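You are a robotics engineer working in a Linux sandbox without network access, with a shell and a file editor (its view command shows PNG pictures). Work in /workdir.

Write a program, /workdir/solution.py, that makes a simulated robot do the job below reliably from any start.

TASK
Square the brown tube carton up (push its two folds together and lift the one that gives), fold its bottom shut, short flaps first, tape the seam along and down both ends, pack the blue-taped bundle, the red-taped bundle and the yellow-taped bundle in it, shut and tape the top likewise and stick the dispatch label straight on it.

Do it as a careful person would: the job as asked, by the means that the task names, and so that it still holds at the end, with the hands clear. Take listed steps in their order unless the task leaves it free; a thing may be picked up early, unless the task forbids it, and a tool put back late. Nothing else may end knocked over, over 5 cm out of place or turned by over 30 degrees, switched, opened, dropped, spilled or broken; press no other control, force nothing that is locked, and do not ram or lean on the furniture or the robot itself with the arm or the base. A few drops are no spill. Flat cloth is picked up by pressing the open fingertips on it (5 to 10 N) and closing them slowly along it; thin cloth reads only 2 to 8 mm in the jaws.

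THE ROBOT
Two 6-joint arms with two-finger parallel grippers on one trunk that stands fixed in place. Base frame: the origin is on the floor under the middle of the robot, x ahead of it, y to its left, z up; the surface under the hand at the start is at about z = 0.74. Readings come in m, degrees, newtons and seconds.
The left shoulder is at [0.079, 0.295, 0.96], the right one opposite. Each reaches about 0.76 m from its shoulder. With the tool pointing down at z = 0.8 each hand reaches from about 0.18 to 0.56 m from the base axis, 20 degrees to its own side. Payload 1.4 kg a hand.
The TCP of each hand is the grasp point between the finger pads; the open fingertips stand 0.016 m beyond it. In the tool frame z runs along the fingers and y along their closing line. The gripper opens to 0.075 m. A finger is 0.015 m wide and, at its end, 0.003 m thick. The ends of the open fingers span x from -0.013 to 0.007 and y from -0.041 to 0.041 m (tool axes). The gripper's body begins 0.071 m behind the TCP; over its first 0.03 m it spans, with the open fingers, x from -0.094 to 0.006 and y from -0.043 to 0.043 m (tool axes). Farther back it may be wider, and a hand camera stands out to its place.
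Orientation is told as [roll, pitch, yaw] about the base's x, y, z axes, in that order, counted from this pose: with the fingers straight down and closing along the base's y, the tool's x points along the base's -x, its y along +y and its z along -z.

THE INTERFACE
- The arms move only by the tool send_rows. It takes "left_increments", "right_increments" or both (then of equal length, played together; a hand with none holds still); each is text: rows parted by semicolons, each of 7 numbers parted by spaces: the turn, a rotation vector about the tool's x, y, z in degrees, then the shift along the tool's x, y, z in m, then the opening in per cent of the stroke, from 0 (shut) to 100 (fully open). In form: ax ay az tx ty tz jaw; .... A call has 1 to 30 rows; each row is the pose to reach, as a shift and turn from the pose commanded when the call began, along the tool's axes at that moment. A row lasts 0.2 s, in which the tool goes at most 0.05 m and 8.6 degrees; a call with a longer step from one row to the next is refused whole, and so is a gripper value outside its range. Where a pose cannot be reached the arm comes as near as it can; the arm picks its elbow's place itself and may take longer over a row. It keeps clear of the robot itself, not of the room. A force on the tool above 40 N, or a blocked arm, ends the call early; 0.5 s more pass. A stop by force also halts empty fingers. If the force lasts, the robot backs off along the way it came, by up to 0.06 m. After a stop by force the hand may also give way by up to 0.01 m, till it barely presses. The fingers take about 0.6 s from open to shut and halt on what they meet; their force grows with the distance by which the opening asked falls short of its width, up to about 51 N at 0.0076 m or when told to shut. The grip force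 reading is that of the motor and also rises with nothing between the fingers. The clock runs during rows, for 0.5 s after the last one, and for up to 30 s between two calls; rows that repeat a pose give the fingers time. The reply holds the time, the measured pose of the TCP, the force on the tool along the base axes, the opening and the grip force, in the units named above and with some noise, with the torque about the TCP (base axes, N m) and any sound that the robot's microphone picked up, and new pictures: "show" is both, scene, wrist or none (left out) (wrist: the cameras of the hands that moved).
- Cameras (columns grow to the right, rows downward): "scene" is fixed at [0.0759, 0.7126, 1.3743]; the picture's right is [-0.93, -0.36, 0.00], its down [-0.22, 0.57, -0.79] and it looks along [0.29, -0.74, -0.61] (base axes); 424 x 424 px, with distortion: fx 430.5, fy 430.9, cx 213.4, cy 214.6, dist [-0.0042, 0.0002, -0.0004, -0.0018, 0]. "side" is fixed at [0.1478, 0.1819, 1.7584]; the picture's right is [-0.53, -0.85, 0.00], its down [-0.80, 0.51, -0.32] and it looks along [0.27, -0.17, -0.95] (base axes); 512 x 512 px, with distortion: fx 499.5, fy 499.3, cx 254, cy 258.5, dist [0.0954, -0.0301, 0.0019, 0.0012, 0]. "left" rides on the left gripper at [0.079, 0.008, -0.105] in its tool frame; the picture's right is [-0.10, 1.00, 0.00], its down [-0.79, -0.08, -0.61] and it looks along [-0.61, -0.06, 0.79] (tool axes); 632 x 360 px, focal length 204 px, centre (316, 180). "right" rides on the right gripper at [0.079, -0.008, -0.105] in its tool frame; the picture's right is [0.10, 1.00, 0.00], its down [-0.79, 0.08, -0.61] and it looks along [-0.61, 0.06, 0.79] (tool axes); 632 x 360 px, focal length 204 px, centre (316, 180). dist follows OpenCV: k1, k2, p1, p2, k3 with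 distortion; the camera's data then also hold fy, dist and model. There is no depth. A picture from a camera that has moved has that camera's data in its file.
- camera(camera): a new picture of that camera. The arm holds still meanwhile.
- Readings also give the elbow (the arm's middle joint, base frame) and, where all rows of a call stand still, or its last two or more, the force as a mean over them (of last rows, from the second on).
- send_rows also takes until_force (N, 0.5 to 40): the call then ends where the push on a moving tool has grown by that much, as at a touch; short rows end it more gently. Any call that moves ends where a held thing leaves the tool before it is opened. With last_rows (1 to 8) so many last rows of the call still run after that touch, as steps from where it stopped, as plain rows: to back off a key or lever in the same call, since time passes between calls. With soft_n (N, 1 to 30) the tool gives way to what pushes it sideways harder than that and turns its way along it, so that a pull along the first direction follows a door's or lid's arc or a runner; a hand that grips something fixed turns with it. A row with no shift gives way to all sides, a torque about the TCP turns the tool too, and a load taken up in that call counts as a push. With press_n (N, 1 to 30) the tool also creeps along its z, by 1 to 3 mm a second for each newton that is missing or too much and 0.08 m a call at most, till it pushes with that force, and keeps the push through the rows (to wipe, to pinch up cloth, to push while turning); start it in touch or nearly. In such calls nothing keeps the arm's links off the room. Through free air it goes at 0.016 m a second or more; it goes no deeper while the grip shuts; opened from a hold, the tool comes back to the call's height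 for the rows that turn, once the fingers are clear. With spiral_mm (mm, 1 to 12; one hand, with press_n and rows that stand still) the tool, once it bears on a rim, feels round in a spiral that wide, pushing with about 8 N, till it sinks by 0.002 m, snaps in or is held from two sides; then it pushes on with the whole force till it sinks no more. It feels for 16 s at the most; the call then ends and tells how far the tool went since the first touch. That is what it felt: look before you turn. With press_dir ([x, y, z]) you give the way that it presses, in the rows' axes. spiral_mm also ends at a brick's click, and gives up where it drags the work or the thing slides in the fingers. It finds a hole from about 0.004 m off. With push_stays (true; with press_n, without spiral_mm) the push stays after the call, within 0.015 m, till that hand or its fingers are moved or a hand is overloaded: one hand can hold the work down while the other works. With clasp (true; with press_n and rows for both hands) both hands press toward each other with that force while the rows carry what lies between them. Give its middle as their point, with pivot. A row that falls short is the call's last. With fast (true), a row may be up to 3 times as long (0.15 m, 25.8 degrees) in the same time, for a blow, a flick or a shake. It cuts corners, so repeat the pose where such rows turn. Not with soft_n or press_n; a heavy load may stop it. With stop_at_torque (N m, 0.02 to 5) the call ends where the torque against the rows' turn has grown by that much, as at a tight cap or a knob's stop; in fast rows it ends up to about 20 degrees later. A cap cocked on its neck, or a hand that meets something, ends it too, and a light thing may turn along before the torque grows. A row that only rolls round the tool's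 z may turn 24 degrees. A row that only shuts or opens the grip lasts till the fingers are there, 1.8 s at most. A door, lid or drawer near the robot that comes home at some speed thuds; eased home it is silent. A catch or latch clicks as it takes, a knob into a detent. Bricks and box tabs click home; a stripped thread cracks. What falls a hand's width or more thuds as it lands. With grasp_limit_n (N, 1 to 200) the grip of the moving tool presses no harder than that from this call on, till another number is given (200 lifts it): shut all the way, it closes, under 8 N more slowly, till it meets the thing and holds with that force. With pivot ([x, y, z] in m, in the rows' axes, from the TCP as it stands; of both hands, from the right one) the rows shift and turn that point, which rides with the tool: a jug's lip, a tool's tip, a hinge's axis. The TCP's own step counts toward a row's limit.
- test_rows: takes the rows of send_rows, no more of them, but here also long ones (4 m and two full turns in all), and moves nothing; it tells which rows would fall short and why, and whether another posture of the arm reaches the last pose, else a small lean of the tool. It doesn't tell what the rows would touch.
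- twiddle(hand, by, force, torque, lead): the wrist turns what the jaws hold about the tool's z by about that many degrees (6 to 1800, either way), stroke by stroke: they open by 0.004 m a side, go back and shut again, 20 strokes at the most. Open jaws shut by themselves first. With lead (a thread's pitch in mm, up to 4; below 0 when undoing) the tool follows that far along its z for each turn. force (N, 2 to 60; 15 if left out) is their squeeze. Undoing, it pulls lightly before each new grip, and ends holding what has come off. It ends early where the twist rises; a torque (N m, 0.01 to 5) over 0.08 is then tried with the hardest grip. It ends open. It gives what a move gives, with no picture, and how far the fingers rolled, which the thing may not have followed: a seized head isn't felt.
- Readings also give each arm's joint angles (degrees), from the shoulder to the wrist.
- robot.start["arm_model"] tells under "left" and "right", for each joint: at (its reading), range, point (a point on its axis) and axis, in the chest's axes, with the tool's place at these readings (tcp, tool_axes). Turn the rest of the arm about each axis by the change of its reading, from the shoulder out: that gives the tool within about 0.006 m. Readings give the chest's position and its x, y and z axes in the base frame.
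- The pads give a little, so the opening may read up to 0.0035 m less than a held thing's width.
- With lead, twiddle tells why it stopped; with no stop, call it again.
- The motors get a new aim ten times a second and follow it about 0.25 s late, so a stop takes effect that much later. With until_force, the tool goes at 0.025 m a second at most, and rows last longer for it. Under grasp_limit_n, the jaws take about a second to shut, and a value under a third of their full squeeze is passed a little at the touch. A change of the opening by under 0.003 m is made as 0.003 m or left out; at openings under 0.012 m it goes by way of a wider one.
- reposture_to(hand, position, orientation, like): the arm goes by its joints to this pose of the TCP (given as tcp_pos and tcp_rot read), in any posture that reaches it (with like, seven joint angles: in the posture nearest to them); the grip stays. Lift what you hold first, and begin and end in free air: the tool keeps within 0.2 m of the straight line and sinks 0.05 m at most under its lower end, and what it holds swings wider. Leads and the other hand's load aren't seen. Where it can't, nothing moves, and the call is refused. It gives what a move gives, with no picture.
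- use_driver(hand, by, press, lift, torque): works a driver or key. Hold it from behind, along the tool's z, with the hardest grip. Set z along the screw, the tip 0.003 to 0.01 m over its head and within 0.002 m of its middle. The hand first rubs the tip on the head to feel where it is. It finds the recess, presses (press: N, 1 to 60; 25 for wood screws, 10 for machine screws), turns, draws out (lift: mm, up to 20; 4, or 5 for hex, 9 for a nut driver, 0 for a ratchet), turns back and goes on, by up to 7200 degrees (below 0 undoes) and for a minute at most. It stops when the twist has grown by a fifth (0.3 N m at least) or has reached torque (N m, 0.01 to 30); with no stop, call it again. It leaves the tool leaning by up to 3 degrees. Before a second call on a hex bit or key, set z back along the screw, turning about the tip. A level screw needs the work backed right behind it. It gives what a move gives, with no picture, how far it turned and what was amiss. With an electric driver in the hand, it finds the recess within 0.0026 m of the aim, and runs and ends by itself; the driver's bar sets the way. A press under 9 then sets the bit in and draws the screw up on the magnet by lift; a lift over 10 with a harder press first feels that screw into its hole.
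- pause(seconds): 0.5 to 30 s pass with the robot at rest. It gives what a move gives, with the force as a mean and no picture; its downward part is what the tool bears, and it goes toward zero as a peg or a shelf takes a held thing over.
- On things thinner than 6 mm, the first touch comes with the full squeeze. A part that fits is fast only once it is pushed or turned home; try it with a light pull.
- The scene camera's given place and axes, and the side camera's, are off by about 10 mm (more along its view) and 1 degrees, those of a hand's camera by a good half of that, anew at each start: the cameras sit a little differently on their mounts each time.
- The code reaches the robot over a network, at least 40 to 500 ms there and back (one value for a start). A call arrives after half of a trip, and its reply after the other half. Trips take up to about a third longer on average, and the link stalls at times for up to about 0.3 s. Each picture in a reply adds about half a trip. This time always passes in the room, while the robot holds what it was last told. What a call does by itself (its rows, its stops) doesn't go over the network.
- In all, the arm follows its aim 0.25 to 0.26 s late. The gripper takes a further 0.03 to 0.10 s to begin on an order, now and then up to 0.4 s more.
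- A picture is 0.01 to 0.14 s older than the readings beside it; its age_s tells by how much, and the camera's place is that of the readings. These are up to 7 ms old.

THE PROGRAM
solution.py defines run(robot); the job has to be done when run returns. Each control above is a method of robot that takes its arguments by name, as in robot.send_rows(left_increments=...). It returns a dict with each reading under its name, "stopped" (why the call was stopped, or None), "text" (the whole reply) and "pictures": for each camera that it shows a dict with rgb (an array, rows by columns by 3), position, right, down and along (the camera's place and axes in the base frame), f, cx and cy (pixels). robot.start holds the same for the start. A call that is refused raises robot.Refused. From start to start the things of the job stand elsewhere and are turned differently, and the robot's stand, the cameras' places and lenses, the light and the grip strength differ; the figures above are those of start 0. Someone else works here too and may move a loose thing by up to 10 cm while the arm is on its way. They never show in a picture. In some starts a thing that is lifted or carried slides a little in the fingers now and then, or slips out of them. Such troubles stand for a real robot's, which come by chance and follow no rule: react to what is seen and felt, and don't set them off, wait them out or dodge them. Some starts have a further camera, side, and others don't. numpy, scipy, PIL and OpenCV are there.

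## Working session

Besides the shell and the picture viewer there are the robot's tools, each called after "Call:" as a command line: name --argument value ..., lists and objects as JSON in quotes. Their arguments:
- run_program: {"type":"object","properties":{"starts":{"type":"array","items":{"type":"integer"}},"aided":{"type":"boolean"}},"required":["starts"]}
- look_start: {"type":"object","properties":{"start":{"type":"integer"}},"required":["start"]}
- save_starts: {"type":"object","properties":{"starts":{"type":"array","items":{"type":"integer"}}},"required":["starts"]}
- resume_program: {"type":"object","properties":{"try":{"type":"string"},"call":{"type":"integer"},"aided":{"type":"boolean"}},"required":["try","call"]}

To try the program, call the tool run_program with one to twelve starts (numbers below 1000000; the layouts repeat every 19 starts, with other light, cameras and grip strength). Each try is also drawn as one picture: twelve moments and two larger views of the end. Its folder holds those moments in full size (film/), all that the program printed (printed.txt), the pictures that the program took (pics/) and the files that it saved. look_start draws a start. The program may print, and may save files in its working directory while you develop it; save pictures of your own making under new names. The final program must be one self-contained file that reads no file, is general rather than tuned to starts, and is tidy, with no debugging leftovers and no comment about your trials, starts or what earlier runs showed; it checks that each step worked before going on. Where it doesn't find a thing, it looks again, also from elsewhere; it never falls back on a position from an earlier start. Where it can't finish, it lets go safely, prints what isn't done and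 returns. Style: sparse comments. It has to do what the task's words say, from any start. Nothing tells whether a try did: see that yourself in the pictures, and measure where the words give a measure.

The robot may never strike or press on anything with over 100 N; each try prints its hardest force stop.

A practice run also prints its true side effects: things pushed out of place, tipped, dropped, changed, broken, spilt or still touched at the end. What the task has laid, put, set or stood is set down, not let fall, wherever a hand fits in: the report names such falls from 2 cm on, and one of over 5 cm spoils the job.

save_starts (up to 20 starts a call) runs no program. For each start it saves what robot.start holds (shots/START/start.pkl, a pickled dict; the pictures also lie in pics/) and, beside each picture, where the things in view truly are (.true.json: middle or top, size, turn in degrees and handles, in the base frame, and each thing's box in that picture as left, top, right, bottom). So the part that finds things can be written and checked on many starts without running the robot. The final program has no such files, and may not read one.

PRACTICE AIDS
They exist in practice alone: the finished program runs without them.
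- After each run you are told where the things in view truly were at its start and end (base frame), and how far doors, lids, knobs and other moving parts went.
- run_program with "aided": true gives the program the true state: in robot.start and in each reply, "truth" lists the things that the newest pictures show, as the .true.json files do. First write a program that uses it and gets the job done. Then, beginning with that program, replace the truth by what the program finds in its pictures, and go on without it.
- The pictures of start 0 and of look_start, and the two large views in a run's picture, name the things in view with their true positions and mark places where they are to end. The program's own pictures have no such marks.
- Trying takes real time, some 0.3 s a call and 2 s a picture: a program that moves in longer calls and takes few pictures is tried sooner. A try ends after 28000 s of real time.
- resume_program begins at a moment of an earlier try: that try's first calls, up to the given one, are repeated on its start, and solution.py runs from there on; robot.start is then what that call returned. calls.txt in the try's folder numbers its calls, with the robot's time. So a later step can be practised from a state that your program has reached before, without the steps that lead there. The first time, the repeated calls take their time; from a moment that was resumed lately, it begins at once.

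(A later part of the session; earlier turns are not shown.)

```bash
cd /workdir && cat src/10_geometry.py src/20_arm.py src/30_motion.py
```

```text
"""Squares a tube carton up, tapes its bottom, packs three bundles, tapes its top and labels it."""
import math
import re
from types import SimpleNamespace

import cv2
import numpy as np
from scipy.spatial.transform import Rotation


class Trouble(Exception):
    """A step did not work."""


# ---------------------------------------------------------------- geometry (metres and degrees; all of it takes arrays)

UP = np.array([0.0, 0.0, 1.0])
TABLE = 0.74


def vec(*parts):
    return np.stack(np.broadcast_arrays(*parts), -1).astype(float)


def column(*values):
    """Moments of a motion, laid across the candidates of a search."""
    return np.array(values, float)[:, None]


def norm(v):
    return np.linalg.norm(v, axis=-1)


def unit(v):
    return v / (norm(v)[..., None] + 1e-12)


def sin(deg):
    return np.sin(np.radians(deg))


def cos(deg):
    return np.cos(np.radians(deg))


def wrap(deg, period=360.0):
    return (deg + period / 2) % period - period / 2


def heading(v):
    return np.degrees(np.arctan2(v[..., 1], v[..., 0]))


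def least(*scores):
    """For each candidate, its worst score over all moments; a little less where others are nearly as bad."""
    scores = np.array(np.broadcast_arrays(*[s.min(0) if np.ndim(s) > 1 else s for s in scores]))
    return scores.min(0) - 2.5 * np.log(np.exp((scores.min(0) - scores) / 2.5).sum(0))


def spin(axis, deg):
    R = np.zeros(np.shape(deg) + (3, 3))
    i, j = (axis + 1) % 3, (axis + 2) % 3
    R[..., axis, axis] = 1
    R[..., i, i] = R[..., j, j] = cos(deg)
    R[..., j, i] = sin(deg)
    R[..., i, j] = -R[..., j, i]
    return R


def rx(deg):
    return spin(0, deg)


def ry(deg):
    return spin(1, deg)


def rz(deg):
    return spin(2, deg)


def act(R, v):
    v = np.asarray(v, float)
    return v @ R.T if R.ndim == 2 else np.einsum("...ij,...j->...i", R, v)


def flip(R):
    return np.swapaxes(R, -1, -2)


def rotvec(R):
    return Rotation.from_matrix(np.array(R).reshape(-1, 3, 3)).as_rotvec(degrees=True).reshape(R.shape[:-1])


def from_rotvec(v):
    return Rotation.from_rotvec(np.array(v, float).reshape(-1, 3), degrees=True).as_matrix().reshape(np.shape(v) + (3,))


class Pose:
    def __init__(self, p=(0, 0, 0), R=np.eye(3)):
        self.p, self.R = np.asarray(p, float), np.asarray(R, float)

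    def __matmul__(self, other):
        if isinstance(other, Pose):
            return Pose(self @ other.p, self.R @ other.R)
        return act(self.R, other) + self.p

    def listed(self):
        shape = np.broadcast_shapes(self.p.shape[:-1], self.R.shape[:-2])
        places = np.broadcast_to(self.p, shape + (3,)).reshape(-1, 3)
        return [Pose(p, R) for p, R in zip(places, np.broadcast_to(self.R, shape + (3, 3)).reshape(-1, 3, 3))]

    def inv(self):
        return Pose(-act(flip(self.R), self.p), flip(self.R))

    def moved(self, x=0.0, y=0.0, z=0.0):
        return Pose(self.p + vec(x, y, z), self.R)

    def along(self, x=0.0, y=0.0, z=0.0):
        return Pose(self @ vec(x, y, z), self.R)

    def turned(self, R):
        return Pose(self.p, self.R @ R)

    def blend(self, other, share):
        share = np.asarray(share, float)[..., None]
        return Pose(self.p + share * (other.p - self.p), self.R @ from_rotvec(share * rotvec(flip(self.R) @ other.R)))

    def gap(self, other):
        return norm(other.p - self.p), norm(rotvec(flip(self.R) @ other.R))

    @property
    def yaw(self):
        return heading(self.R[..., 0])


def spot(x, y, yaw, z=TABLE):
    return Pose(vec(x, y, z), rz(yaw))


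def stacked(poses):
    return Pose([pose.p for pose in poses], [pose.R for pose in poses])


def nudge(values):
    return Pose(values[:3], from_rotvec(values[3:6]))


class Box:
    def __init__(self, pose, low, high):
        self.pose, self.half = pose.along(*np.add(low, high) / 2), np.subtract(high, low) / 2

    def distance(self, points):
        """From points, which run along their last axis but one, to the box; negative inside."""
        x, y, z = (points[..., k] - np.float32(self.pose.p[..., k, None]) for k in range(3))
        R, half = np.float32(self.pose.R)[..., None], np.float32(self.half)
        a, b, c = (np.abs(x * R[..., 0, k, :] + y * R[..., 1, k, :] + z * R[..., 2, k, :]) - half[k] for k in range(3))
        outside = np.sqrt(np.maximum(a, 0) ** 2 + np.maximum(b, 0) ** 2 + np.maximum(c, 0) ** 2)
        return outside + np.minimum(np.maximum(np.maximum(a, b), c), 0)

    def points(self, count=(2, 2, 2)):
        grid = vec(*np.meshgrid(*[np.linspace(-h, h, n) if n > 1 else [0] for h, n in zip(self.half, count)])).reshape(-1, 3)
        return self.pose.p[..., None, :] + grid @ flip(self.pose.R)

    def hit(self, origin, rays):
        """How far each ray gets before it enters the box."""
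        start, rays = self.pose.inv() @ origin, rays @ self.pose.R + 1e-9
        a, b = (-self.half - start) / rays, (self.half - start) / rays
        near, far = np.minimum(a, b).max(-1), np.maximum(a, b).min(-1)
        return np.where((near < far) & (near > 0), near, np.inf)


def spans(ranges):
    """A range is (low, wished, high[, weight]) or a fixed value. Gives the free ones' columns, and a way to name values."""
    free = {name: (*r, 4.0)[:4] for name, r in ranges.items() if isinstance(r, tuple)}
    return *np.array(list(free.values()), float).T, lambda values: SimpleNamespace(**{**ranges, **dict(zip(free, values))})


def search(score, enough=25.0, effort=1, **ranges):
    """Values whose scores are all good and that stay near the wished ones."""
    low, wished, high, weight, named = spans(ranges)
    rng = np.random.default_rng(1)
    count = 40 * len(low) * effort
    trials = np.vstack([np.clip(wished, low, high), rng.uniform(low, high, (2 * count, len(low)))])
    kept = np.zeros((0, len(low) + 2))
    for step in range(5 + 2 * effort):
        scores = np.array([np.broadcast_to(part, len(trials)) for part in score(named(trials.T))])
        worth = np.where(scores > 0, -enough * np.expm1(-2 * np.abs(scores) / enough), 3 * scores).sum(0)
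        worth -= (2 * (trials - wished) / (high - low + 1e-9)) ** 2 @ weight
        kept = np.vstack([kept, np.column_stack([trials, scores.min(0), worth])])
        kept = kept[np.argsort(-kept[:, -1])[:count // 10]]
        a, b, c = kept[rng.integers(len(kept), size=(3, count)), :-2]
        noise = rng.normal(size=a.shape) * (high - low) * 0.12 * 0.7 ** step
        trials = np.clip(a + 0.5 * (b - c) + noise * (rng.random(a.shape) < 0.5), low, high)
    best = named(kept[0, :-2])
    best.ease = kept[0, -2]
    return best


# ---------------------------------------------------------------- the arms' build

HANDS = ("left", "right")
OTHER = {"left": "right", "right": "left"}
ROOT = {"left": vec(0.06, 0.3, 0.96), "right": vec(0.06, -0.3, 0.96)}
UPPER, FORE, FORE_BEND = 0.264, math.hypot(0.245, 0.06), math.atan2(0.06, 0.245)
WRIST_LINK, WRIST_TO_TCP = 0.074, vec(0.044, 0, 0.1663)
LOW, HIGH = vec(-148, -88, 2, -88, -88, -118), vec(148, 118, 175, 88, 88, 118)
DOWN = np.diag([-1.0, 1.0, -1.0])
STROKE = 0.075

# Points of the tool: the fingertips, the fingers' straight edge, the camera's front.
TIP, EDGE, LENS = vec(-0.002, 0, 0.016), vec(0.007, 0, -0.012), vec(0.085, 0, -0.103)

STIFFNESS = np.radians([80, 80, 80, 11, 10, 10])
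FRICTION_LAG = vec(0.2, 0.42, 0.1, 0.15, 0.17, 0.18)
LAG_SPREAD = vec(0.25, 0.45, 0.3, 0.3, 0.3, 0.3)
MOST_BEYOND = vec(0.115, 21.0)
LINK_GIVE = vec(0, 0.03, 0.02, 0.42, 0.45, 0.4)


def aim(yaw, lean=0.0, roll=0.0):
    """Fingers down with the camera behind them, leant toward the heading yaw, then rolled about themselves."""
    return rz(yaw) @ ry(-lean) @ DOWN @ rz(roll)


def with_point(point, place, R):
    """The tool's pose that has one of its points at a place."""
    return Pose(place - act(R, point), R)


def forward(hand, q):
    """The tool's pose, and a point and the axis of each joint."""
    R1 = rz(q[..., 0])
    R3 = R1 @ ry(q[..., 1] + q[..., 2] - 90)
    R4 = R3 @ ry(q[..., 3])
    R = R4 @ rz(q[..., 4]) @ rx(q[..., 5]) @ ry(90)
    shoulder = ROOT[hand] + 0.02 * R1[..., 0]
    elbow = shoulder + UPPER * (R1 @ ry(q[..., 1]))[..., 2]
    knuckle = elbow + R3 @ vec(0.245, 0, 0.06)
    wrist = knuckle + WRIST_LINK * R4[..., 0]
    points = np.stack([shoulder - 0.02 * R1[..., 0], shoulder, elbow, knuckle, wrist, wrist], -2)
    axes = np.stack([R1[..., 2], R1[..., 1], R1[..., 1], R1[..., 1], R4[..., 2], R[..., 2]], -2)
    return Pose(wrist + R @ WRIST_TO_TCP, R), points, axes


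def tool_at(hand, q):
    return forward(hand, q)[0]


def solve(hand, pose):
    """The joint angles for a pose, and the reach that is left."""
    wx, wy, wz = np.moveaxis(pose.p - pose.R @ WRIST_TO_TCP - ROOT[hand], -1, 0)
    q1 = np.arctan2(wy, wx)
    c, s = np.cos(q1), np.sin(q1)
    across = [c * pose.R[..., 1, k] - s * pose.R[..., 0, k] for k in range(3)]
    pitch = np.arctan2(-pose.R[..., 2, 2], c * pose.R[..., 0, 2] + s * pose.R[..., 1, 2])
    r = np.hypot(wx, wy) - 0.02 - WRIST_LINK * np.cos(pitch)
    z = wz + WRIST_LINK * np.sin(pitch)
    d = np.hypot(r, z)
    bend = np.arccos(np.clip((d * d - UPPER ** 2 - FORE ** 2) / (2 * UPPER * FORE), -1, 0.995))
    q2 = np.arctan2(r, z) - np.arctan2(FORE * np.sin(bend), UPPER + FORE * np.cos(bend))
    q3 = bend + FORE_BEND
    q = vec(q1, q2, q3, pitch - q2 - q3 + math.pi / 2, np.arcsin(np.clip(across[2], -1, 1)), np.arctan2(across[0], across[1]))
    return wrap(np.degrees(q)), UPPER + FORE - 0.004 - d


def levers(hand, q, point):
    """The joint torques for a unit force along each base axis at a point of the tool."""
    tool, points, axes = forward(hand, q)
    return np.cross(axes, (tool @ point)[..., None, :] - points)


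def strained(hand, q, force, point=TIP):
    return q + act(levers(hand, q, point), force) / STIFFNESS


def pushing(hand, pose, force, point=TIP):
    """The command under which the soft arm stands at this pose while it pushes with this force."""
    return tool_at(hand, strained(hand, solve(hand, pose)[0], force, point))


def sag(hand, q):
    """How far the links bend under their own weight, which the readings do not show."""
    tool, points, axes = forward(hand, q)
    middles = (points[..., 1:5, :] + points[..., 2:, :]) / 2
    centres = np.concatenate([middles, (tool @ vec(-0.03, 0, -0.1))[..., None, :]], -2)
    weights = np.triu(np.tile(vec(13.7, 9.8, 4.5, 3.9, 8.8), (6, 1)), -1)
    arms = np.cross(axes[..., None, :], centres[..., None, :, :] - points[..., None, :])[..., 2]
    return -(arms * weights).sum(-1) * LINK_GIVE


# ---------------------------------------------------------------- room to move

FINGER = np.array([(-0.003, 0, 0.009, 0.007), (-0.008, 0.001, -0.008, 0.011), (-0.022, 0.004, -0.026, 0.014),
                   (-0.044, 0.008, -0.045, 0.015), (-0.010, 0.008, -0.050, 0.015), (-0.080, 0.013, -0.058, 0.012)])
HAND = np.array([(x, y, -0.086, 0.016) for x in (-0.079, -0.044, -0.009) for y in (-0.034, 0.034)]
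                + [(-0.044, 0, -0.125, 0.034), (0.04, 0, -0.122, 0.01), (0.087, 0, -0.113, 0.019)])
WRIST = np.array([(0.074, 0, 0, 0.036), (0.08, 0, 0.03, 0.03), (0.071, 0, 0.065, 0.037)])
FOREARM = np.array([(0.248, 0, 0.057, 0.05), (0.2, 0, 0.062, 0.043), (0.15, 0, 0.066, 0.037), (0.1, 0, 0.06, 0.038), (0.032, 0, 0.054, 0.066)])
UPPER_ARM = np.array([(0, 0, 0.26, 0.047), (0, 0, 0.18, 0.058), (0, 0, 0.1, 0.055), (0, 0, 0.03, 0.06)])
FINGERS, GRIPPER = 2 * len(FINGER), 2 * len(FINGER) + len(HAND)
NOTHING = np.zeros((0, 4))
ARM_GAP = 0.008
SWEEP = vec(7, 7, 6, 4.5, 3.5, 2)
TABLE_TOP = Box(Pose(), (-1, -2, TABLE - 1), (2, 2, TABLE))
TRUNK = [Box(Pose(), (-0.06, -0.41, 0.775), (0.18, 0.41, 0.835)), Box(Pose(), (-0.082, -0.035, 0.8), (-0.012, 0.035, 1.8))] + [
    Box(Pose(root), (-0.057, -0.057, -0.13), (0.057, 0.057, 0.048)) for root in ROOT.values()]


class Stance:
    """An arm at some joint angles, as balls that fill its fingers, its hand, what it holds and its links."""

    def __init__(self, hand, q, jaw=0.0, held=NOTHING, reach=1.0):
        self.hand, self.q, self.reach = hand, q, reach
        tool, points, _ = forward(hand, q)
        finger, base = FINGER + vec(0, jaw * STROKE / 200, 0, 0), rz(q[..., 0])
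        links = [(tool.p, tool.R, np.vstack([finger, finger * vec(1, -1, 1, 1), HAND, held])),
                 (points[..., 3, :], base @ ry(q[..., 1:4].sum(-1) - 90), WRIST),
                 (points[..., 2, :], base @ ry(q[..., 1:3].sum(-1) - 90), FOREARM), (points[..., 1, :], base @ ry(q[..., 1]), UPPER_ARM)]
        centres = np.concatenate([p[..., None, :] + balls[:, :3] @ flip(R) for p, R, balls in links], -2)
        self.centres = np.moveaxis(np.ascontiguousarray(np.moveaxis(centres, -1, 0), np.float32), 0, -1)
        self.radii = np.float32(np.concatenate([balls[:, 3] for _, _, balls in links]))

    def gap(self, box, first=0):
        return 1000 * (box.distance(self.centres[..., first:-3, :]) - self.radii[first:-3]).min(-1)

    def apart(self, other):
        a, b = np.ascontiguousarray(self.centres), other.centres
        squares = (a * a).sum(-1)[..., None] + (b * b).sum(-1)[..., None, :] - 2 * a @ np.ascontiguousarray(flip(b))
        gaps = np.sqrt(np.abs(squares)) - (self.radii[:, None] + other.radii)
        return 1000 * (gaps.reshape(*gaps.shape[:-2], -1).min(-1) - ARM_GAP)


def route(clearance, a, b, gap):
    """Joint angles that lead from a to b clear of everything, or None. A tree of short legs grows from each end."""
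    rng, ends = np.random.default_rng(gap), [(q, clearance(q) - 2) for q in (a, b)]

    def far(u, v):
        return norm((u - v) * SWEEP)

    def free(q):
        return clearance(q) > np.minimum(gap, np.minimum(*[there + 0.1 * far(q, end) for end, there in ends]))

    def open_between(u, v):
        return free(np.linspace(u, v, 2 + int(far(u, v) / 6))).all()

    def back(nodes, parents, k):
        return [nodes[k], *back(nodes, parents, parents[k])] if k else [nodes[0]]

    def tightened(way):
        ahead, way = [point for u, v in zip(way, way[1:]) for point in ((u + v) / 2, v)], way[:1]
        while ahead:
            skip = next((n for n in range(len(ahead) - 1, 0, -1) if open_between(way[-1], ahead[n])), 0)
            way, ahead = [*way, ahead[skip]], ahead[skip + 1:]
        return way

    if open_between(a, b):
        return [a, b]
    trees = [(a[None], [0]), (b[None], [0])]
    for step in range(160):
        (nodes, parents), (others, _) = trees[step % 2], trees[1 - step % 2]
        wanted = np.arange(len(others))[-16:]
        strays = np.vstack([nodes, others])[rng.integers(len(nodes) + len(others), size=32)] + rng.normal(size=(32, 6)) * rng.choice((30, 90), (32, 1)) / SWEEP
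        aims = np.vstack([others[wanted], strays])
        nearest = far(aims[:, None], nodes).argmin(1)
        length = far(aims, nodes[nearest])
        legs = nodes[nearest] + (aims - nodes[nearest]) * (np.minimum(1, 90 / (length + 1e-9)) * column(*np.arange(1, 16) / 15))[..., None]
        reached = np.cumprod(free(legs), 0).sum(0)
        for k in np.flatnonzero(((reached == 15) & (length < 90))[:len(wanted)]):
            way = back(nodes, parents, nearest[k])[::-1] + back(*trees[1 - step % 2], wanted[k])
            return tightened(tightened(tightened(way)[::-1])[::-1])[::-1 if step % 2 else 1]
        grown = np.flatnonzero(reached > 2)
        trees[step % 2] = np.vstack([nodes, legs[reached[grown] - 1, grown]]), [*parents, *nearest[grown]]
    return None


# ---------------------------------------------------------------- motion

class Arms:
    """Moves the arms in true coordinates: the joints' offsets are taken off orders and put on readings."""

    def __init__(self, robot):
        self.robot, self.reply = robot, robot.start
        self.offset = {hand: np.zeros(6) for hand in HANDS}
        self.told = {hand: self.reading(hand) for hand in HANDS}
        self.jaw = {hand: min(100.0, 100 * self.width(hand) / STROKE) for hand in HANDS}
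        self.held = {hand: NOTHING for hand in HANDS}
        self.load = {hand: (0.0, TIP) for hand in HANDS}
        self.adrift, self.sounds, self.beyond = set(HANDS), [], MOST_BEYOND
        self.boxes = {"trunk": TRUNK}

    def reading(self, hand):
        R = Rotation.from_euler("xyz", self.reply[hand + "_tcp_rot"], degrees=True).as_matrix()
        return Pose(self.reply[hand + "_tcp_pos"], R @ DOWN)

    def width(self, hand):
        return self.reply[hand + "_width"]

    def true_joints(self, hand, pose):
        q = solve(hand, pose)[0] + self.offset[hand]
        return q + sag(hand, q)

    def hold(self, hand, grip=Pose(), balls=NOTHING, weight=0.0):
        """Notes what the hand carries: the tool's pose and some balls, both in the thing's axes."""
        self.held[hand] = np.column_stack([grip.inv() @ balls[:, :3], balls[:, 3]])
        self.load[hand] = (weight, grip.inv() @ vec(0, 0, 0.025))

    def give(self, hand, q):
        weight, middle = self.load[hand]
        return act(levers(hand, q, middle), weight * UP) / STIFFNESS

    def orders(self, hand, path):
        """What to command for a path; each joint is aimed a little beyond its goal, to make up for its friction."""
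        before, lag = self.true_joints(hand, self.reading(hand)), 0.0
        for q in [solve(hand, pose)[0] for part in path for pose in part.listed()]:
            before, lag = q, np.clip(lag + 6 * (q - before), -1, 1)
            yield tool_at(hand, np.clip(q + lag * FRICTION_LAG + self.give(hand, q) - sag(hand, q) - self.offset[hand], LOW + 0.5, HIGH - 0.5))

    def tool(self, hand):
        return tool_at(hand, self.true_joints(hand, self.reading(hand)))

    def aimed_joints(self, hand):
        q = self.true_joints(hand, self.told[hand])
        return q - self.give(hand, q)

    def aimed(self, hand):
        return tool_at(hand, self.aimed_joints(hand))

    def felt(self, hand, point=TIP):
        """The force with which that point of the tool pushes, from how far the joints give."""
        q = self.true_joints(hand, self.reading(hand))
        give = (self.aimed_joints(hand) - q) / LAG_SPREAD
        return np.linalg.lstsq(levers(hand, q, point) / (STIFFNESS * LAG_SPREAD)[:, None], give, rcond=None)[0]

    def stance(self, hand, pose=None, jaw=0.0, held=NOTHING):
        if pose is None:
            return Stance(hand, self.true_joints(hand, self.reading(hand)), self.jaw[hand], self.held[hand])
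        q, reach = solve(hand, pose)
        return Stance(hand, q, jaw, held, reach)

    def obstacles(self, *without):
        return [box for name, group in self.boxes.items() if name not in without for box in group]

    def ease(self, *stances, beside=None, touch=(), avoid=(), without=()):
        """The least gap in mm, where a degree to a joint's limit counts as three; the fingers may touch some boxes."""
        boxes = self.obstacles("carton", *without)
        scores = [stances[0].apart(other) for other in (*stances[1:], beside) if other]
        for s in stances:
            q = s.q - self.offset[s.hand]
            scores += [5 + 3 * np.minimum(q - LOW, HIGH - q).min(-1), 4 + 1500 * s.reach]
            scores += [s.gap(box) for box in (*boxes, *avoid)] + [s.gap(box, FINGERS) for box in (TABLE_TOP, *touch)]
        return least(*scores)

    def send(self, rows, again=True, **options):
        count = len(next(iter(rows.values())))
        for first in range(0, count, 30):
            parts, texts = {hand: todo[first:first + 30] for hand, todo in rows.items()}, {}
            for hand, part in parts.items():
                steps = self.told[hand].inv() @ stacked([pose for pose, _ in part])
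                texts[hand + "_increments"] = ";".join("%.3f %.3f %.3f %.5f %.5f %.5f %.1f" % (*turn, *shift, jaw)
                                                       for turn, shift, (_, jaw) in zip(rotvec(steps.R), steps.p, part))
            self.reply = self.robot.send_rows(**texts, **options)
            self.sounds += re.findall(r"\w+", "".join(re.findall("heard:(.*)", self.reply["text"])))
            for hand, part in parts.items():
                self.told[hand], self.jaw[hand] = part[-1]
            if self.reply["stopped"] or "out of reach" in self.reply["text"]:
                self.told.update({hand: self.reading(hand) for hand in rows})
                self.adrift.update(HANDS)
                jolt = re.search(r"row (\d+) \((\w+) hand\): the force", self.reply["stopped"] or "")
                if again and jolt and jolt[2] not in rows:
                    return self.carry_on({hand: todo[first + int(jolt[1]) - 1:] for hand, todo in rows.items()}, **options)
                raise Trouble("a move was cut short (%s)" % (self.reply["stopped"] or "out of reach"))

    def carry_on(self, rows, **options):
        """A jolt on the hand that holds something down relaxes both arms; they take their orders up again."""
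        orders = {hand: [rows[hand][0][0] if hand in rows else self.told[hand]] for hand in HANDS}
        self.told = {hand: self.reading(hand) for hand in HANDS}
        self.send(self.rows(orders, 0.06, 20), False)
        self.send(rows, False, **options)

    def rows(self, orders, speed, turn, jaw=None):
        paths, rows = {hand: [self.told[hand], *path] for hand, path in orders.items()}, {hand: [] for hand in orders}
        for k in range(1, max(map(len, paths.values()))):
            legs = {hand: (path[min(k, len(path)) - 1], path[min(k, len(path) - 1)]) for hand, path in paths.items()}
            far, turned = np.max([a.gap(b) for a, b in legs.values()], 0)
            count = max(1, math.ceil(5 * max(far / speed, turned / turn)))
            for hand, (a, b) in legs.items():
                opening = (jaw or {}).get(hand, self.jaw[hand])
                rows[hand] += [(pose, opening) for pose in a.blend(b, np.arange(1, count + 1) / count).listed()]
        return rows

    def move(self, speed=0.1, turn=30.0, jaw=None, **paths):
        """The hands pass their poses in step."""
        self.send(self.rows({hand: self.orders(hand, path if isinstance(path, list) else [path]) for hand, path in paths.items()}, speed, turn, jaw))

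    def grip(self, hand, jaw, force=200):
        if jaw != self.jaw[hand]:
            self.send({hand: [(self.told[hand], jaw)]}, grasp_limit_n=force)

    def exact(self, tolerance=0.0012, speed=0.05, **poses):
        """Brings the tools closely to their poses in free air."""
        for _ in range(3):
            if poses:
                self.move(speed, **poses)
            poses = {hand: pose for hand, pose in poses.items() if (np.abs(self.tool(hand).p - pose.p) > tolerance).any()}

    def feel_table(self, **poses):
        """Presses fingertips lightly on the table. Gives for each hand how much higher than reckoned it meets it."""
        self.move(0.05, **{hand: [pose.moved(z=0.008), pushing(hand, pose, -3 * UP)] for hand, pose in poses.items()})
        errors = {hand: (self.tool(hand) @ TIP - pose @ TIP)[2] for hand, pose in poses.items()}
        return {hand: error if -0.007 < error < 0.014 else 0.0 for hand, error in errors.items()}

    def bear_down(self, hand, most, beside=None):
        """Presses where the fingers stand, as hard as the soft arm can without counting as blocked or as about to meet the robot.

        The robot judges both by the commanded poses; beside is the other hand's path meanwhile."""
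        def commanded(hand, path):
            return stacked(list(self.orders(hand, [path])))

        pushes = pushing(hand, self.tool(hand), -np.arange(3, most + 0.1, 0.5)[:, None] * UP)
        orders = commanded(hand, pushes)
        arm = self.stance(hand, Pose(orders.p[:, None], orders.R[:, None]), self.jaw[hand])
        gaps = [arm.gap(box) for box in TRUNK] + ([arm.apart(self.stance(OTHER[hand], commanded(OTHER[hand], beside), 30))] if beside else [])
        allowed = (np.transpose(self.reading(hand).gap(orders)) < self.beyond).all(1) & (np.hstack(gaps).min(1) > 2)
        try:
            self.move(0.08, **{hand: pushes.listed()[max(0, np.cumprod(allowed).sum() - 1)]})
        except Trouble:
            self.beyond = 0.92 * self.beyond
            raise

    def settle(self, *hands):
        """After a stop the commanded pose is known only roughly; an absolute order settles it."""
        for hand in hands:
            self.told[hand] = self.reading(hand)
            try:
                self.reply = self.robot.reposture_to(hand=hand, position=list(self.reply[hand + "_tcp_pos"]),
                                                     orientation=list(self.reply[hand + "_tcp_rot"]),
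                                                     like=list(self.reply[hand + "_joint angles"]))
                self.adrift.discard(hand)
            except self.robot.Refused:
                pass

    def go(self, hand, goal, speed=0.24, without=()):
        """Travels to a pose round whatever is in the way."""
        if hand in self.adrift:
            self.settle(hand)
        other = self.stance(OTHER[hand])
        boxes = [TABLE_TOP, *self.obstacles(*without)]

        def clearance(q):
            s, read = Stance(hand, q, self.jaw[hand], self.held[hand]), q - self.offset[hand]
            return np.min([6 * np.minimum(read - LOW, HIGH - read).min(-1), s.apart(other)] + [s.gap(box) for box in boxes], 0)

        for gap in (25, 12, 4):
            way = route(clearance, self.stance(hand).q, solve(hand, goal)[0], gap)
            if way:
                break
        else:
            raise Trouble("no way for the %s hand" % hand)
        poses, speed = [], min(speed, 0.15) if self.load[hand][0] else speed
        for a, b in zip(way, way[1:]):
            fine = np.linspace(a, b, 21)
            far, turned = 20 * np.max(tool_at(hand, fine[:-1]).gap(tool_at(hand, fine[1:])), 1)
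            count = max(1, math.ceil(max(far / 0.19, turned / 33) / speed))
            poses += [tool_at(hand, np.linspace(a, b, count + 1)[1:]), tool_at(hand, b)]
        self.move(0.245, 42, **{hand: poses[:-1]})
```

```bash
cd /workdir && cat src/60_looking.py
```

```text
# ---------------------------------------------------------------- looking

REST = {"left": Pose((0.27, 0.4, 1.0), aim(15, 10)), "right": Pose((0.27, -0.4, 1.0), aim(-15, 10))}
LOW_DOWN = Box(Pose(), (-1, -1, 0), (2, 1, 0.86))
NEAR_ZONE = [LOW_DOWN, Box(Pose(), (0.49, -1, 0), (2, 1, 2)), Box(Pose(), (-1, 0.5, 0), (2, 1, 2)), Box(Pose(), (-1, -1, 0), (2, -0.56, 2))]
OFFSET_SPREAD = vec(1, 1, 1, 3, 3, 3)
MOUNT_SPREAD, STAND_SPREAD = vec(0.004, 0.004, 0.004, 0.6, 0.6, 0.6), vec(0.008, 0.008, 0.015, 1, 1, 1)


class Eyes(Arms):
    def __init__(self, robot):
        super().__init__(robot)
        self.cameras = list(robot.start["pictures"])
        self.fixed = [camera for camera in self.cameras if camera not in HANDS]
        self.fix = {camera: np.zeros(6) for camera in self.cameras}
        self.gain = {camera: np.ones(3) for camera in self.cameras}
        self.first_views = [self.view(camera, picture) for camera, picture in robot.start["pictures"].items()]
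        self.mount = {view.camera: view.mount for view in self.first_views}
        self.at = {}

    def view(self, camera, picture, screens=()):
        view = View(camera, picture, {hand: self.reading(hand) for hand in HANDS}, {hand: self.width(hand) for hand in HANDS})
        return self.develop(view, screens)

    def develop(self, view, screens=()):
        balls, solids = [], []
        view.pose = view.given @ nudge(self.fix[view.camera])
        for hand in HANDS:
            q = self.true_joints(hand, view.readings[hand])
            arm = Stance(hand, q, 100 * view.widths[hand] / STROKE, self.held[hand])
            balls.append(np.column_stack([arm.centres, arm.radii])[GRIPPER if hand == view.camera else 0:])
            if hand == view.camera:
                view.pose = tool_at(hand, q) @ view.mount @ nudge(self.fix[hand])
                solids = [view.pose @ (view.mount.inv() @ solid) for solid in gripper_solids(view.widths[hand])]
        view.develop(self.gain[view.camera], np.vstack(balls), [*TRUNK, *screens], solids)
        return view

    def shoot(self, *cameras, screens=()):
        views = []
        for camera in cameras:
            reply = self.robot.camera(camera=camera)
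            self.reply = {**self.reply, **reply}
            views.append(self.view(camera, reply["pictures"][camera], screens))
        return views

    def eye_pose(self, hand, target, bearing, slope, distance, roll, above=17.0):
        """The tool's pose from which its camera sees the target clear of the fingers."""
        R = aim(bearing, 90 - slope, roll + 90) @ rx(-above)
        return Pose(target, R).along(0, distance * sin(above), -distance * cos(above)) @ self.mount[hand].inv()

    def reach(self, hand, pose):
        try:
            self.go(hand, pose)
        except Trouble:
            return False
        return True

    def peer(self, hand, target, bearing=None, slope=(35, 60, 89), distance=(0.2, 0.27, 0.5), avoid=()):
        """Takes the hand where its camera sees the target well."""
        here, other = self.aimed_joints(hand), self.stance(OTHER[hand])
        ahead = heading(target - ROOT[hand])

        def score(c):
            arm = self.stance(hand, self.eye_pose(hand, target, c.bearing, c.slope, c.distance, c.roll), self.jaw[hand], self.held[hand])
            room = np.minimum(self.ease(arm, beside=other, avoid=[TABLE_TOP, *self.boxes.get("carton", ()), *avoid]), 45)
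            return [room - 0.004 * norm((arm.q - here) * SWEEP)]

        c = search(score, 35, bearing=bearing or (ahead - 120, ahead, ahead + 120, 1), slope=slope, distance=distance, roll=(-180, 0, 180, 0))
        return c.ease > 6 and self.reach(hand, self.eye_pose(hand, target, c.bearing, c.slope, c.distance, c.roll))

    def note(self, thing, values):
        self.at[thing.name] = spot(*values[:3])
        self.boxes[thing.name] = thing.boxes(self.at[thing.name])

    def spy(self, thing, views, near=None):
        """The thing's place on the table as these views show it, or None."""
        allowed = self.footing > -0.03 if near is None else norm((PLAN - near)[..., :2]) < 0.16
        for box in self.boxes.get(GUN.name, ()) if thing is not GUN else ():
            allowed = allowed & (box.distance(PLAN + UP * (TABLE + 0.02)) > 0.09)
        values, score = find(views, thing.probes, thing.yaws, allowed)
        fit = adjust(lambda v: thing.shapes(spot(*v)), values, (0.02, 0.02, 6), views, (8, 4, 3))
        if score > thing.least * (0.6 if fit.share > 0.65 and fit.matched > 60 else 1):
            return fit.values if fit.matched > 12 else values
        return None

    def sweep(self, screens=()):
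        """Views of the table all round, from close to the robot."""
        for bearing in (0, 40, -40):
            for hand in HANDS:
                target = ROOT[hand] * vec(1, 0.7, 0) + vec(0.45 * cos(bearing), 0.45 * sin(bearing), TABLE)
                if self.peer(hand, target, slope=(35, 50, 80), distance=(0.3, 0.45, 0.6), avoid=NEAR_ZONE):
                    yield self.shoot(hand, *self.fixed, screens=screens)

    # ------------------------------------------------------------ calibration

    def telling_poses(self, hand, target, count):
        """Postures that look at the target and differ enough to tell each joint's offset from the camera's own."""
        rng = np.random.default_rng(2)
        draws = rng.uniform((-180, 40, 0.22, -180), (180, 88, 0.5, 180), (12000, 4))
        arm = self.stance(hand, self.eye_pose(hand, target, *draws.T), self.jaw[hand])
        q = arm.q[self.ease(arm, beside=self.stance(OTHER[hand]), avoid=NEAR_ZONE) > 15]
        tool, points, axes = forward(hand, q)
        eye = tool @ self.mount[hand]
        shifts = np.radians(np.cross(axes, eye.p[:, None] - points)) @ eye.R / 0.002
        effects = np.concatenate([shifts, axes @ eye.R / 0.4], -1) * OFFSET_SPREAD[:, None]
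        effects = np.concatenate([effects, np.tile(np.diag(MOUNT_SPREAD / vec(*[0.002] * 3, *[0.4] * 3)), (len(q), 1, 1))], 1)
        known, chosen = np.eye(12), []
        for _ in range(min(count, len(q))):
            best = np.linalg.slogdet(known + effects @ flip(effects))[1].argmax()
            known = known + effects[best] @ effects[best].T
            chosen.append(q[best])
        here = self.aimed_joints(hand)
        while chosen:
            here = chosen.pop(np.argmin([norm((q - here) * SWEEP) for q in chosen]))
            yield tool_at(hand, here)

    def tune(self, views, things, reaches):
        """Fits the joints' offsets, the cameras' places and the things' places to the views, all at once."""
        places = np.ravel([(*self.at[thing.name].p[:2], self.at[thing.name].yaw) for thing in things])
        begun = np.concatenate([*self.offset.values(), *self.fix.values(), places])
        spread = np.concatenate([OFFSET_SPREAD] * 2 + [MOUNT_SPREAD if camera in HANDS else STAND_SPREAD for camera in self.cameras]
                                + [(0.03, 0.03, 6)] * len(things))
        count = 12 + 6 * len(self.cameras)
        joints = [self.true_joints(v.camera, v.readings[v.camera]) - self.offset[v.camera] if v.mount else None for v in views]

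        def cameras(values):
            parts = values[:count].reshape(-1, 6)
            offset, fix = dict(zip(HANDS, parts)), {camera: nudge(part) for camera, part in zip(self.cameras, parts[2:])}
            return [(tool_at(v.camera, q + offset[v.camera]) @ v.mount if v.mount else v.given) @ fix[v.camera] for v, q in zip(views, joints)]

        def model(values):
            return [shape for thing, place in zip(things, values[count:].reshape(-1, 3)) for shape in thing.shapes(spot(*place))]

        fit = adjust(model, begun, spread, views, reaches, cameras, usual=np.append(np.zeros(count), places))
        parts = fit.values[:count].reshape(-1, 6)
        self.offset, self.fix = dict(zip(HANDS, parts)), dict(zip(self.cameras, parts[2:]))
        for thing, place in zip(things, fit.values[count:].reshape(-1, 3)):
            self.note(thing, place)
        for view in views:
            self.develop(view)
        return fit

    def balance(self, views):
        """Scales each camera's colours so that the carton has its usual colour."""
        points = self.at["carton"] @ vec(*np.meshgrid(np.linspace(-0.08, 0.24, 9), np.linspace(-0.09, 0.09, 6)), 0.009)
        for camera in self.cameras:
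            colours = np.vstack([np.zeros((0, 3))] + [pick(v.raw, v.project(points))[v.sees(points)] for v in views if v.camera == camera])
            if len(colours) > 15:
                self.gain[camera] = CARD_COLOUR / np.median(colours, 0)
        for view in views:
            self.develop(view)

    def calibrate(self):
        """The flat carton serves as the target: its outline from many postures tells where the hands truly are."""
        views, sweep = self.first_views, self.sweep()
        for _ in range(4):
            place, score = find(views, FLAT.probes, FLAT.yaws)
            while score < 0.3:
                views = next(sweep, None)
                if views is None:
                    raise Trouble("the carton is nowhere to be seen")
                place, score = find(views, FLAT.probes, FLAT.yaws)
            self.note(FLAT, place)
            views = []
            for hand in HANDS:
                self.go(OTHER[hand], REST[OTHER[hand]])
                views += self.shoot(*self.fixed)
                for pose in self.telling_poses(hand, self.at["carton"] @ vec(0.08, 0, 0), 9):
                    if self.reach(hand, pose):
                        views += self.shoot(hand)
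            views += self.shoot(*self.fixed)
            self.note(FLAT, find(views, FLAT.probes, FLAT.yaws)[0])
            self.tune(views, [FLAT], (32, 20, 10))
            self.balance(views)
            fit = self.tune(views, [FLAT], (10, 5, 3))
            if (fit.shares > 0.5).mean() > 0.85:
                return views
            views = views[-6:]
        raise Trouble("the cameras' pictures of the carton do not agree")

    def map_table(self, views):
        """The table reaches as far as the colour round the carton does, and a green bench may go on from it."""
        hue = lambda r, g, b, s: vec(r - b, 2 * g - r - b) / s[..., None]
        cells = PLAN + UP * TABLE
        away = self.boxes["carton"][0].distance(cells.reshape(-1, 3)).reshape(PLAN.shape[:2])
        near = cells[(away > 0.015) & (away < 0.05)][None]
        colours = np.vstack([pick(v.rgb, v.project(near))[v.sees(near)] for v in views])
        usual = np.median(hue(*colours.T, colours.sum(1) + 30), 0)
        alike = evidence(views, lambda *rgbs: (0.045 - norm(hue(*rgbs) - usual)) / 0.015, cells) > 0.3
        parts = cv2.connectedComponents(cv2.morphologyEx(np.uint8(alike | (away < 0.02)), cv2.MORPH_OPEN, np.ones((4, 4))))[1]
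        top = cells[parts == parts.flat[away.argmin()]]
        yaws = np.arange(-45, 45, 0.5) + wrap(self.at["carton"].yaw + 90)
        bounds = np.array([np.percentile(top @ rz(yaw), (0.1, 99.9), axis=0) for yaw in yaws])
        best = np.prod(np.diff(bounds, axis=1)[:, 0, :2], 1).argmin()
        self.table = Box(Pose(R=rz(yaws[best])), bounds[best, 0] - UP, bounds[best, 1] + UP)
        surface = (self.table.distance(cells) < 0.01) | (evidence(views, "green", cells) > 0.3)
        surface = cv2.morphologyEx(np.uint8(surface), cv2.MORPH_CLOSE, np.ones((4, 4)))
        self.footing = CELL * (cv2.distanceTransform(surface, cv2.DIST_L2, 3) - cv2.distanceTransform(1 - surface, cv2.DIST_L2, 3))

    def map_walls(self):
        """Walls may stand along the table's remote sides, and may look much like it: no more room is counted on than the things need."""
        self.boxes["walls"] = []
        for k in range(4):
            side = self.table.pose.turned(rz(90 * k)).along(self.table.half[k % 2])
            if max((side.inv() @ root)[0] for root in ROOT.values()) < -0.25:
                outermost = max((side.inv() @ at.p)[0] for at in self.at.values())
                self.boxes["walls"].append(Box(side, (min(-0.02, outermost + 0.21), -2, -1), (1, 2, 1)))

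    def survey(self):
        self.boxes["near zone"] = NEAR_ZONE
        views, sweep = self.calibrate(), self.sweep()
        things = [GUN, *BUNDLES, LABEL, LEAFLET]
        while True:
            self.map_table(views)
            for thing in things:
                place = None if thing.name in self.at else self.spy(thing, views)
                if place is not None:
                    self.note(thing, place)
            missing = [thing.name for thing in things if thing.name not in self.at]
            more = next(sweep, None) if missing else None
            if more is None:
                break
            views += more
        if set(missing) - {"leaflet"}:
            raise Trouble("not found: " + ", ".join(missing))
        self.tune(views, [FLAT, GUN, LABEL], (5, 3))
        self.go("left", REST["left"])
        self.map_table(views + self.shoot("left"))
        self.map_walls()
        del self.boxes["near zone"]
```

```bash
cd /workdir && cat src/65_planning.py
```

```text
# ---------------------------------------------------------------- planning

EITHER = (-1, 0, 1, 0)


def plan(**ranges):
    """Marks a method that works a motion out, and rates its ease, for values within these ranges."""
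    def mark(method):
        method.ranges = ranges
        return method
    return mark


def sign(value):
    return np.where(value < 0, -1.0, 1.0)


class Planner(Eyes):
    def __init__(self, robot):
        super().__init__(robot)
        self.grips, self.homes, self.moves, self.confirmed, self.located = {}, {}, 0, None, None

    def best(self, method, *given, **ranges):
        return self.suited(method, *given, search(lambda c: [method(*given, c).ease], effort=2, **{**method.ranges, **ranges}))

    def suited(self, method, *given):
        motion = method(*given)
        motion.c, motion.ease = given[-1], np.min(motion.ease)
        return motion

    def best_spot(self, uses, **ranges):
        """The spot that suits all its uses, each a planning method with its arguments. Gives the spot and its ease.

        Each spot tries several variants of each use; those that did well at good spots are bred on."""
        rng, stock, variants = np.random.default_rng(3), {}, 8

        def rated(spots):
            for k, (method, *given) in enumerate(uses(spot(*np.repeat(spots, variants, 0).T))):
                low, wished, high, _, named = spans(method.ranges)
                size = (len(spots) * variants, len(low))
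                parents = rng.choice(stock.get(k, [wished]), size[0]) + rng.normal(size=size) * (high - low) * rng.choice((0, 0.04, 0.12), size)
                trials = np.where(rng.random(size) < (0.08 if stock else 0.7), rng.uniform(low, high, size), np.clip(parents, low, high))
                ease = method(*given, named(trials.T)).ease.reshape(-1, variants)
                yield np.column_stack([ease.max(1), trials.reshape(*ease.shape, -1)[np.arange(len(ease)), ease.argmax(1)]])

        def score(c):
            fittest = [np.vstack(parts) for parts in zip(*map(rated, np.array_split(vec(c.x, c.y, c.yaw), len(c.x) // 60)))]
            eases = [trials[:, 0] for trials in fittest]
            good = np.argsort(-np.minimum(eases, 15).sum(0))[:len(c.x) // 4]
            stock.update({k: trials[good, 1:] for k, trials in enumerate(fittest)})
            return eases

        c = search(score, effort=2, **ranges)
        return spot(c.x, c.y, c.yaw), c.ease

    def well_placed(self, uses, enough, moving, move, *given, **ranges):
        """Tells whether the carton's spot suits some uses; if there is a clearly better one, moves it there instead."""
        carton = self.carton
        ease = min(self.best(*use).ease for use in uses(carton))
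        if ease < max(enough - 4 * self.moves, -6):
            goal, better = self.best_spot(lambda at: [*uses(carton.but(at=at)), (moving, carton, *given, at)], **ranges)
            if better > ease + 4 and (np.array(carton.at.gap(goal)) > (0.012, 3)).any():
                self.moves += 1
                move(*given, goal)
                return False
        self.moves = 0
        return True

    def room(self, box, without=()):
        """The ease for a thing that fills this box."""
        points = box.points((7, 5, 3))
        gaps = [np.minimum(other.distance(points).min(-1), box.distance(other.points()).min(-1)) for other in self.obstacles("carton", *without)]
        return least(*[8 + 1000 * gap for gap in gaps])

    def support(self, box):
        """How far inside the edge of table and bench a box stands."""
        cells = np.round((box.points((5, 3, 1)) - PLAN[0, 0]) / CELL).astype(int)
        return least(1000 * self.footing[tuple(np.clip(cells[..., k], 0, PLAN.shape[k] - 1) for k in range(2))].min(-1))

    # ------------------------------------------------------------ keeping track of things

    def place(self, carton):
        self.carton = carton
        self.boxes["carton"] = carton.boxes()

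    def fit(self, guess, views, doubt, reaches):
        def carton(v):
            return guess.but(at=spot(*v[:3]), corner=v[3], flaps=v[4:])

        values = np.array([*guess.at.p[:2], guess.at.yaw, guess.corner, *guess.flaps])
        fit = adjust(lambda v: carton(v).shapes(), values, np.multiply((0.01, 0.01, 3, 3, 4, 4, 4, 4), doubt), views, reaches, finest=0.0016)
        fit.carton = carton(fit.values)
        return fit

    def inspect(self, hands, doubt=1, enough=0.6):
        """Corrects the carton's place and shape from where the cameras are now. Tells whether they show it about as expected."""
        fit = self.fit(self.carton, self.shoot(*hands, *self.fixed), doubt, (20, 10, 5, 3))
        if fit.share > enough:
            self.place(fit.carton)
        return fit.share > enough

    def review(self, hands, *others):
        """Sees what has become of the carton: what was expected, or else one of the others."""
        if not self.inspect(hands, 2):
            self.locate(self.carton, *others)

    def locate(self, *guesses):
        """Looks for the carton with the hands clear, wherever near its guessed places it may be."""
        guesses = guesses or [self.carton]
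        for attempt in range(3):
            views = []
            for hand in HANDS:
                target = guesses[0].frame @ vec(0, 0, -DEPTH / 2)
                if self.peer(hand, target, slope=(20, 55 - 12 * attempt, 80), distance=(0.25, 0.36, 0.6), avoid=self.wary(0.06)):
                    views += self.shoot(hand)
            views += self.shoot(*self.fixed)
            fits = [self.fit(guess, views, 3, (24, 12, 6, 3)) for guess in guesses]
            if max(fit.share for fit in fits) < 0.75:
                shifts = np.arange(-0.15, 0.16, 0.03)
                trials = [guess.but(at=guess.at.moved(x, y).turned(rz(turn)))
                          for guess in guesses for x in shifts for y in shifts for turn in (-40, -20, 0, 20, 40)]
                trials.sort(key=lambda trial: -overlap(views, *trial.shapes()[0]))
                fits += [self.fit(trial, views, 4, (30, 20, 12, 6, 3)) for trial in trials[:5]]
            fit = max(fits, key=lambda fit: fit.share * fit.matched)
            if fit.share > 0.65 - 0.04 * attempt:
                self.located = fit.carton
                return self.place(fit.carton)
        raise Trouble("the carton cannot be made out")

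    def wary(self, margin):
        points = np.vstack([box.points() for box in self.boxes["carton"]])
        return [Box(Pose(), points.min(0) - margin, points.max(0) + margin)]

    def check(self, thing, *hands):
        """Corrects a thing's place from where the cameras are now; if it has gone, finds it anew and says so."""
        at, views = self.at[thing.name], self.shoot(*hands, *self.fixed, screens=self.boxes["carton"])
        fit = adjust(lambda v: thing.shapes(spot(*v)), (*at.p[:2], at.yaw), (0.008, 0.008, 3), views, (14, 7, 4, 3))
        if fit.share > thing.share and fit.matched > 15:
            self.note(thing, fit.values)
            return at.gap(self.at[thing.name])[0] < 0.015
        if at is self.confirmed:
            return True
        self.look_for(thing)
        self.confirmed = self.at[thing.name] if at.gap(self.at[thing.name])[0] < 0.01 else None
        return False

    def look_for(self, thing):
        near, views, screens = self.at[thing.name].p, [], self.boxes["carton"]
        for hand in sorted(HANDS, key=lambda hand: norm(ROOT[hand] - near)) * 2:
            if self.peer(hand, near, slope=(35, 50 if views else 70, 89), distance=(0.22, 0.33, 0.6), avoid=[LOW_DOWN]):
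                more = self.shoot(hand, *self.fixed, screens=screens)
                views += more
                for some in (more, more[:1], views):
                    place = self.spy(thing, some, near)
                    if place is not None:
                        return self.note(thing, place)
        for more in self.sweep(screens):
            views += more
            place = self.spy(thing, views)
            if place is not None:
                return self.note(thing, place)
        raise Trouble("the %s is nowhere to be seen" % thing.name)

    # ------------------------------------------------------------ getting there and away

    def rest(self, *hands):
        for hand in hands or HANDS:
            if self.aimed(hand).gap(REST[hand])[0] > 0.01:
                self.go(hand, REST[hand])

    def stand_by(self, motion):
        """Takes the hands to where a motion begins, and a hand that it does not use out of the way."""
        if motion.ease < -7:
            raise Trouble("there is no room for the arms")
        for hand in set(HANDS) - set(motion.ready):
            self.rest(hand)
        for hand, (pose, jaw) in motion.ready.items():
            jaw = self.jaw[hand] if self.load[hand][0] else jaw
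            self.grip(hand, jaw)
            if self.stance(hand, pose, jaw, self.held[hand]).apart(self.stance(OTHER[hand])) < min(motion.ease, 30) - 2:
                self.rest(OTHER[hand])
            self.go(hand, pose)

    def prepare(self, method, *given, **ranges):
        """Plans a motion at the carton, goes to its beginning, and suits it to what is seen from there."""
        motion = self.best(method, self.carton, *given, **ranges)
        self.stand_by(motion)
        expected = self.carton
        if not self.inspect(motion.ready, 1, 0.35 if expected is self.located else 0.5) or expected.at.gap(self.carton.at)[0] > 0.02:
            raise Trouble("the carton is not where it was")
        return self.suited(method, self.carton, *given, motion.c)

    def withdraw(self):
        """Lets go of the carton and draws the hands back from whatever they touch."""
        for hand in HANDS:
            self.settle(hand)
            if min(self.stance(hand).gap(box) for box in [TABLE_TOP, *self.obstacles("trunk")]) > 20:
                continue
            if 0.001 < self.width(hand) < 0.008:
                self.grip(hand, 40)
            tool, other = self.tool(hand), self.stance(OTHER[hand])
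            away = lambda c: tool.along(z=-c.back).moved(z=c.up)

            def score(c):
                arm = self.stance(hand, away(c), self.jaw[hand], self.held[hand])
                return [self.ease(arm, beside=other, avoid=[TABLE_TOP, *self.boxes.get("carton", ())])]

            try:
                self.move(0.06, **{hand: away(search(score, back=(0, 0.05, 0.09), up=(0, 0.02, 0.12)))})
            except Trouble:
                pass

    # ------------------------------------------------------------ carrying things

    def holds(self, thing):
        return self.width(thing.hand) > thing.widths[0]

    def grasp(self, thing, method, *given, **ranges):
        """Closes the fingers on a thing on the table."""
        hand = thing.hand
        for _ in range(5):
            motion = self.best(method, self.at[thing.name], *given, **ranges)
            self.stand_by(motion)
            if not self.check(thing, hand):
                continue
            self.homes.setdefault(thing.name, self.at[thing.name])
            pose = self.at[thing.name] @ motion.grip
            self.move(0.08, **{hand: [pose.moved(z=0.04), pose.moved(z=0.01)]})
            self.exact(0.002, **{hand: pose})
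            if self.tool(hand).gap(pose)[0] < thing.leeway:
                self.grip(hand, 0, thing.squeeze)
            if self.holds(thing) and self.width(hand) < thing.widths[1]:
                self.grips[thing.name] = motion.grip
                self.hold(hand, motion.grip, thing.balls, thing.weight)
                del self.boxes[thing.name]
                return motion
            self.grip(hand, thing.jaw)
            self.move(0.1, **{hand: pose.moved(z=0.06)})
            self.look_for(thing)
        raise Trouble("the %s cannot be taken hold of" % thing.name)

    def lift(self, thing, method, *given, **ranges):
        grip = self.grasp(thing, method, *given, **ranges).grip
        self.move(0.06, **{thing.hand: (self.at[thing.name] @ grip).moved(z=0.025)})
        self.check_grip(thing)

    def views_of_load(self, hand, *cameras):
        balls, self.held[hand] = self.held[hand], NOTHING
        views = self.shoot(*cameras)
        self.held[hand] = balls
        return views

    def check_grip(self, thing):
        """Sees how a carried thing has slid between the pads. A little is allowed for; after more it has to be taken anew."""
        views, tool, meant = self.views_of_load(thing.hand, thing.hand), self.tool(thing.hand), self.grips[thing.name]
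        if not self.holds(thing):
            raise Trouble("the %s has slipped out" % thing.name)
        fits = [adjust(lambda v: thing.shapes(tool @ nudge(v) @ meant.inv()), (0, 0, down, 0, tilt, 0), (0.006, 0.002, 0.005, 1.5, 4, 1), views, (24, 12, 6, 3))
                for down, tilt in ((0, 0), (0.012, 0), (0.026, 0), (0, -12), (0, 12))]
        fit = max(fits, key=lambda fit: fit.share * (1.25 if fit is fits[0] else 1))
        if fit.share > 0.4 and fit.matched > 15:
            self.grips[thing.name] = meant @ nudge(fit.values * (1, 0, 1, 0, 1, 0)).inv()
            self.hold(thing.hand, self.grips[thing.name], thing.balls, thing.weight)
            if norm(fit.values[:3]) > 0.012 or abs(fit.values[4]) > 7:
                raise Trouble("the %s has slid in the fingers" % thing.name)
        return fit

    def set_down(self, thing, pose, jaw):
        """Lowers a thing from just above its place, and lets go."""
        self.move(0.05, **{thing.hand: pose.moved(z=0.006)})
        self.hold(thing.hand)
        self.move(0.05, **{thing.hand: pose})
        self.grip(thing.hand, jaw)
        del self.grips[thing.name]

    def lay(self, thing, goal):
        pose = goal @ self.grips[thing.name]
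        if self.aimed(thing.hand).gap(pose)[0] > 0.035:
            self.go(thing.hand, pose.moved(z=0.03))
        self.set_down(thing, pose, thing.jaw)
        self.note(thing, (*goal.p[:2], goal.yaw))
        self.move(0.1, **{thing.hand: pose.moved(z=0.06)})
        self.check(thing, thing.hand)

    def free_hands(self):
        """Lays a carried thing back where it was, or finds it where it has fallen."""
        lost = {}
        for thing in (GUN, *BUNDLES):
            if thing.name in self.grips and not self.holds(thing):
                lost[thing.name] = self.tool(thing.hand) @ self.grips.pop(thing.name).inv()
                self.note(thing, (*lost[thing.name].p[:2], lost[thing.name].yaw))
                self.hold(thing.hand)
        self.withdraw()
        for thing in (GUN, *BUNDLES):
            if thing.name in self.grips:
                self.lay(thing, self.at[thing.name])
            elif thing.name in lost:
                self.look_for(thing)

    def guesses(self):
        carton = self.carton
        if isinstance(carton, Lying):
            return [carton] + [carton.but(corner=corner) for corner in (88, 45, 20, 4) if not carton.sealed]
        return [carton] + [carton.but(flaps=flaps) for flaps in FLAP_STAGES]

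    def persist(self, done, advance, patience=6):
        """Takes step after step, looking afresh after any trouble, until the result is there."""
        troubles = []
        while len(troubles) < patience:
            try:
                if troubles:
                    self.free_hands()
                    self.locate(*self.guesses())
                for _ in range(14):
                    if done():
                        return
                    advance()
                raise Trouble("the steps lead nowhere")
            except (Trouble, self.robot.Refused) as trouble:
                troubles.append(trouble)
        raise Trouble(troubles[-1])
```

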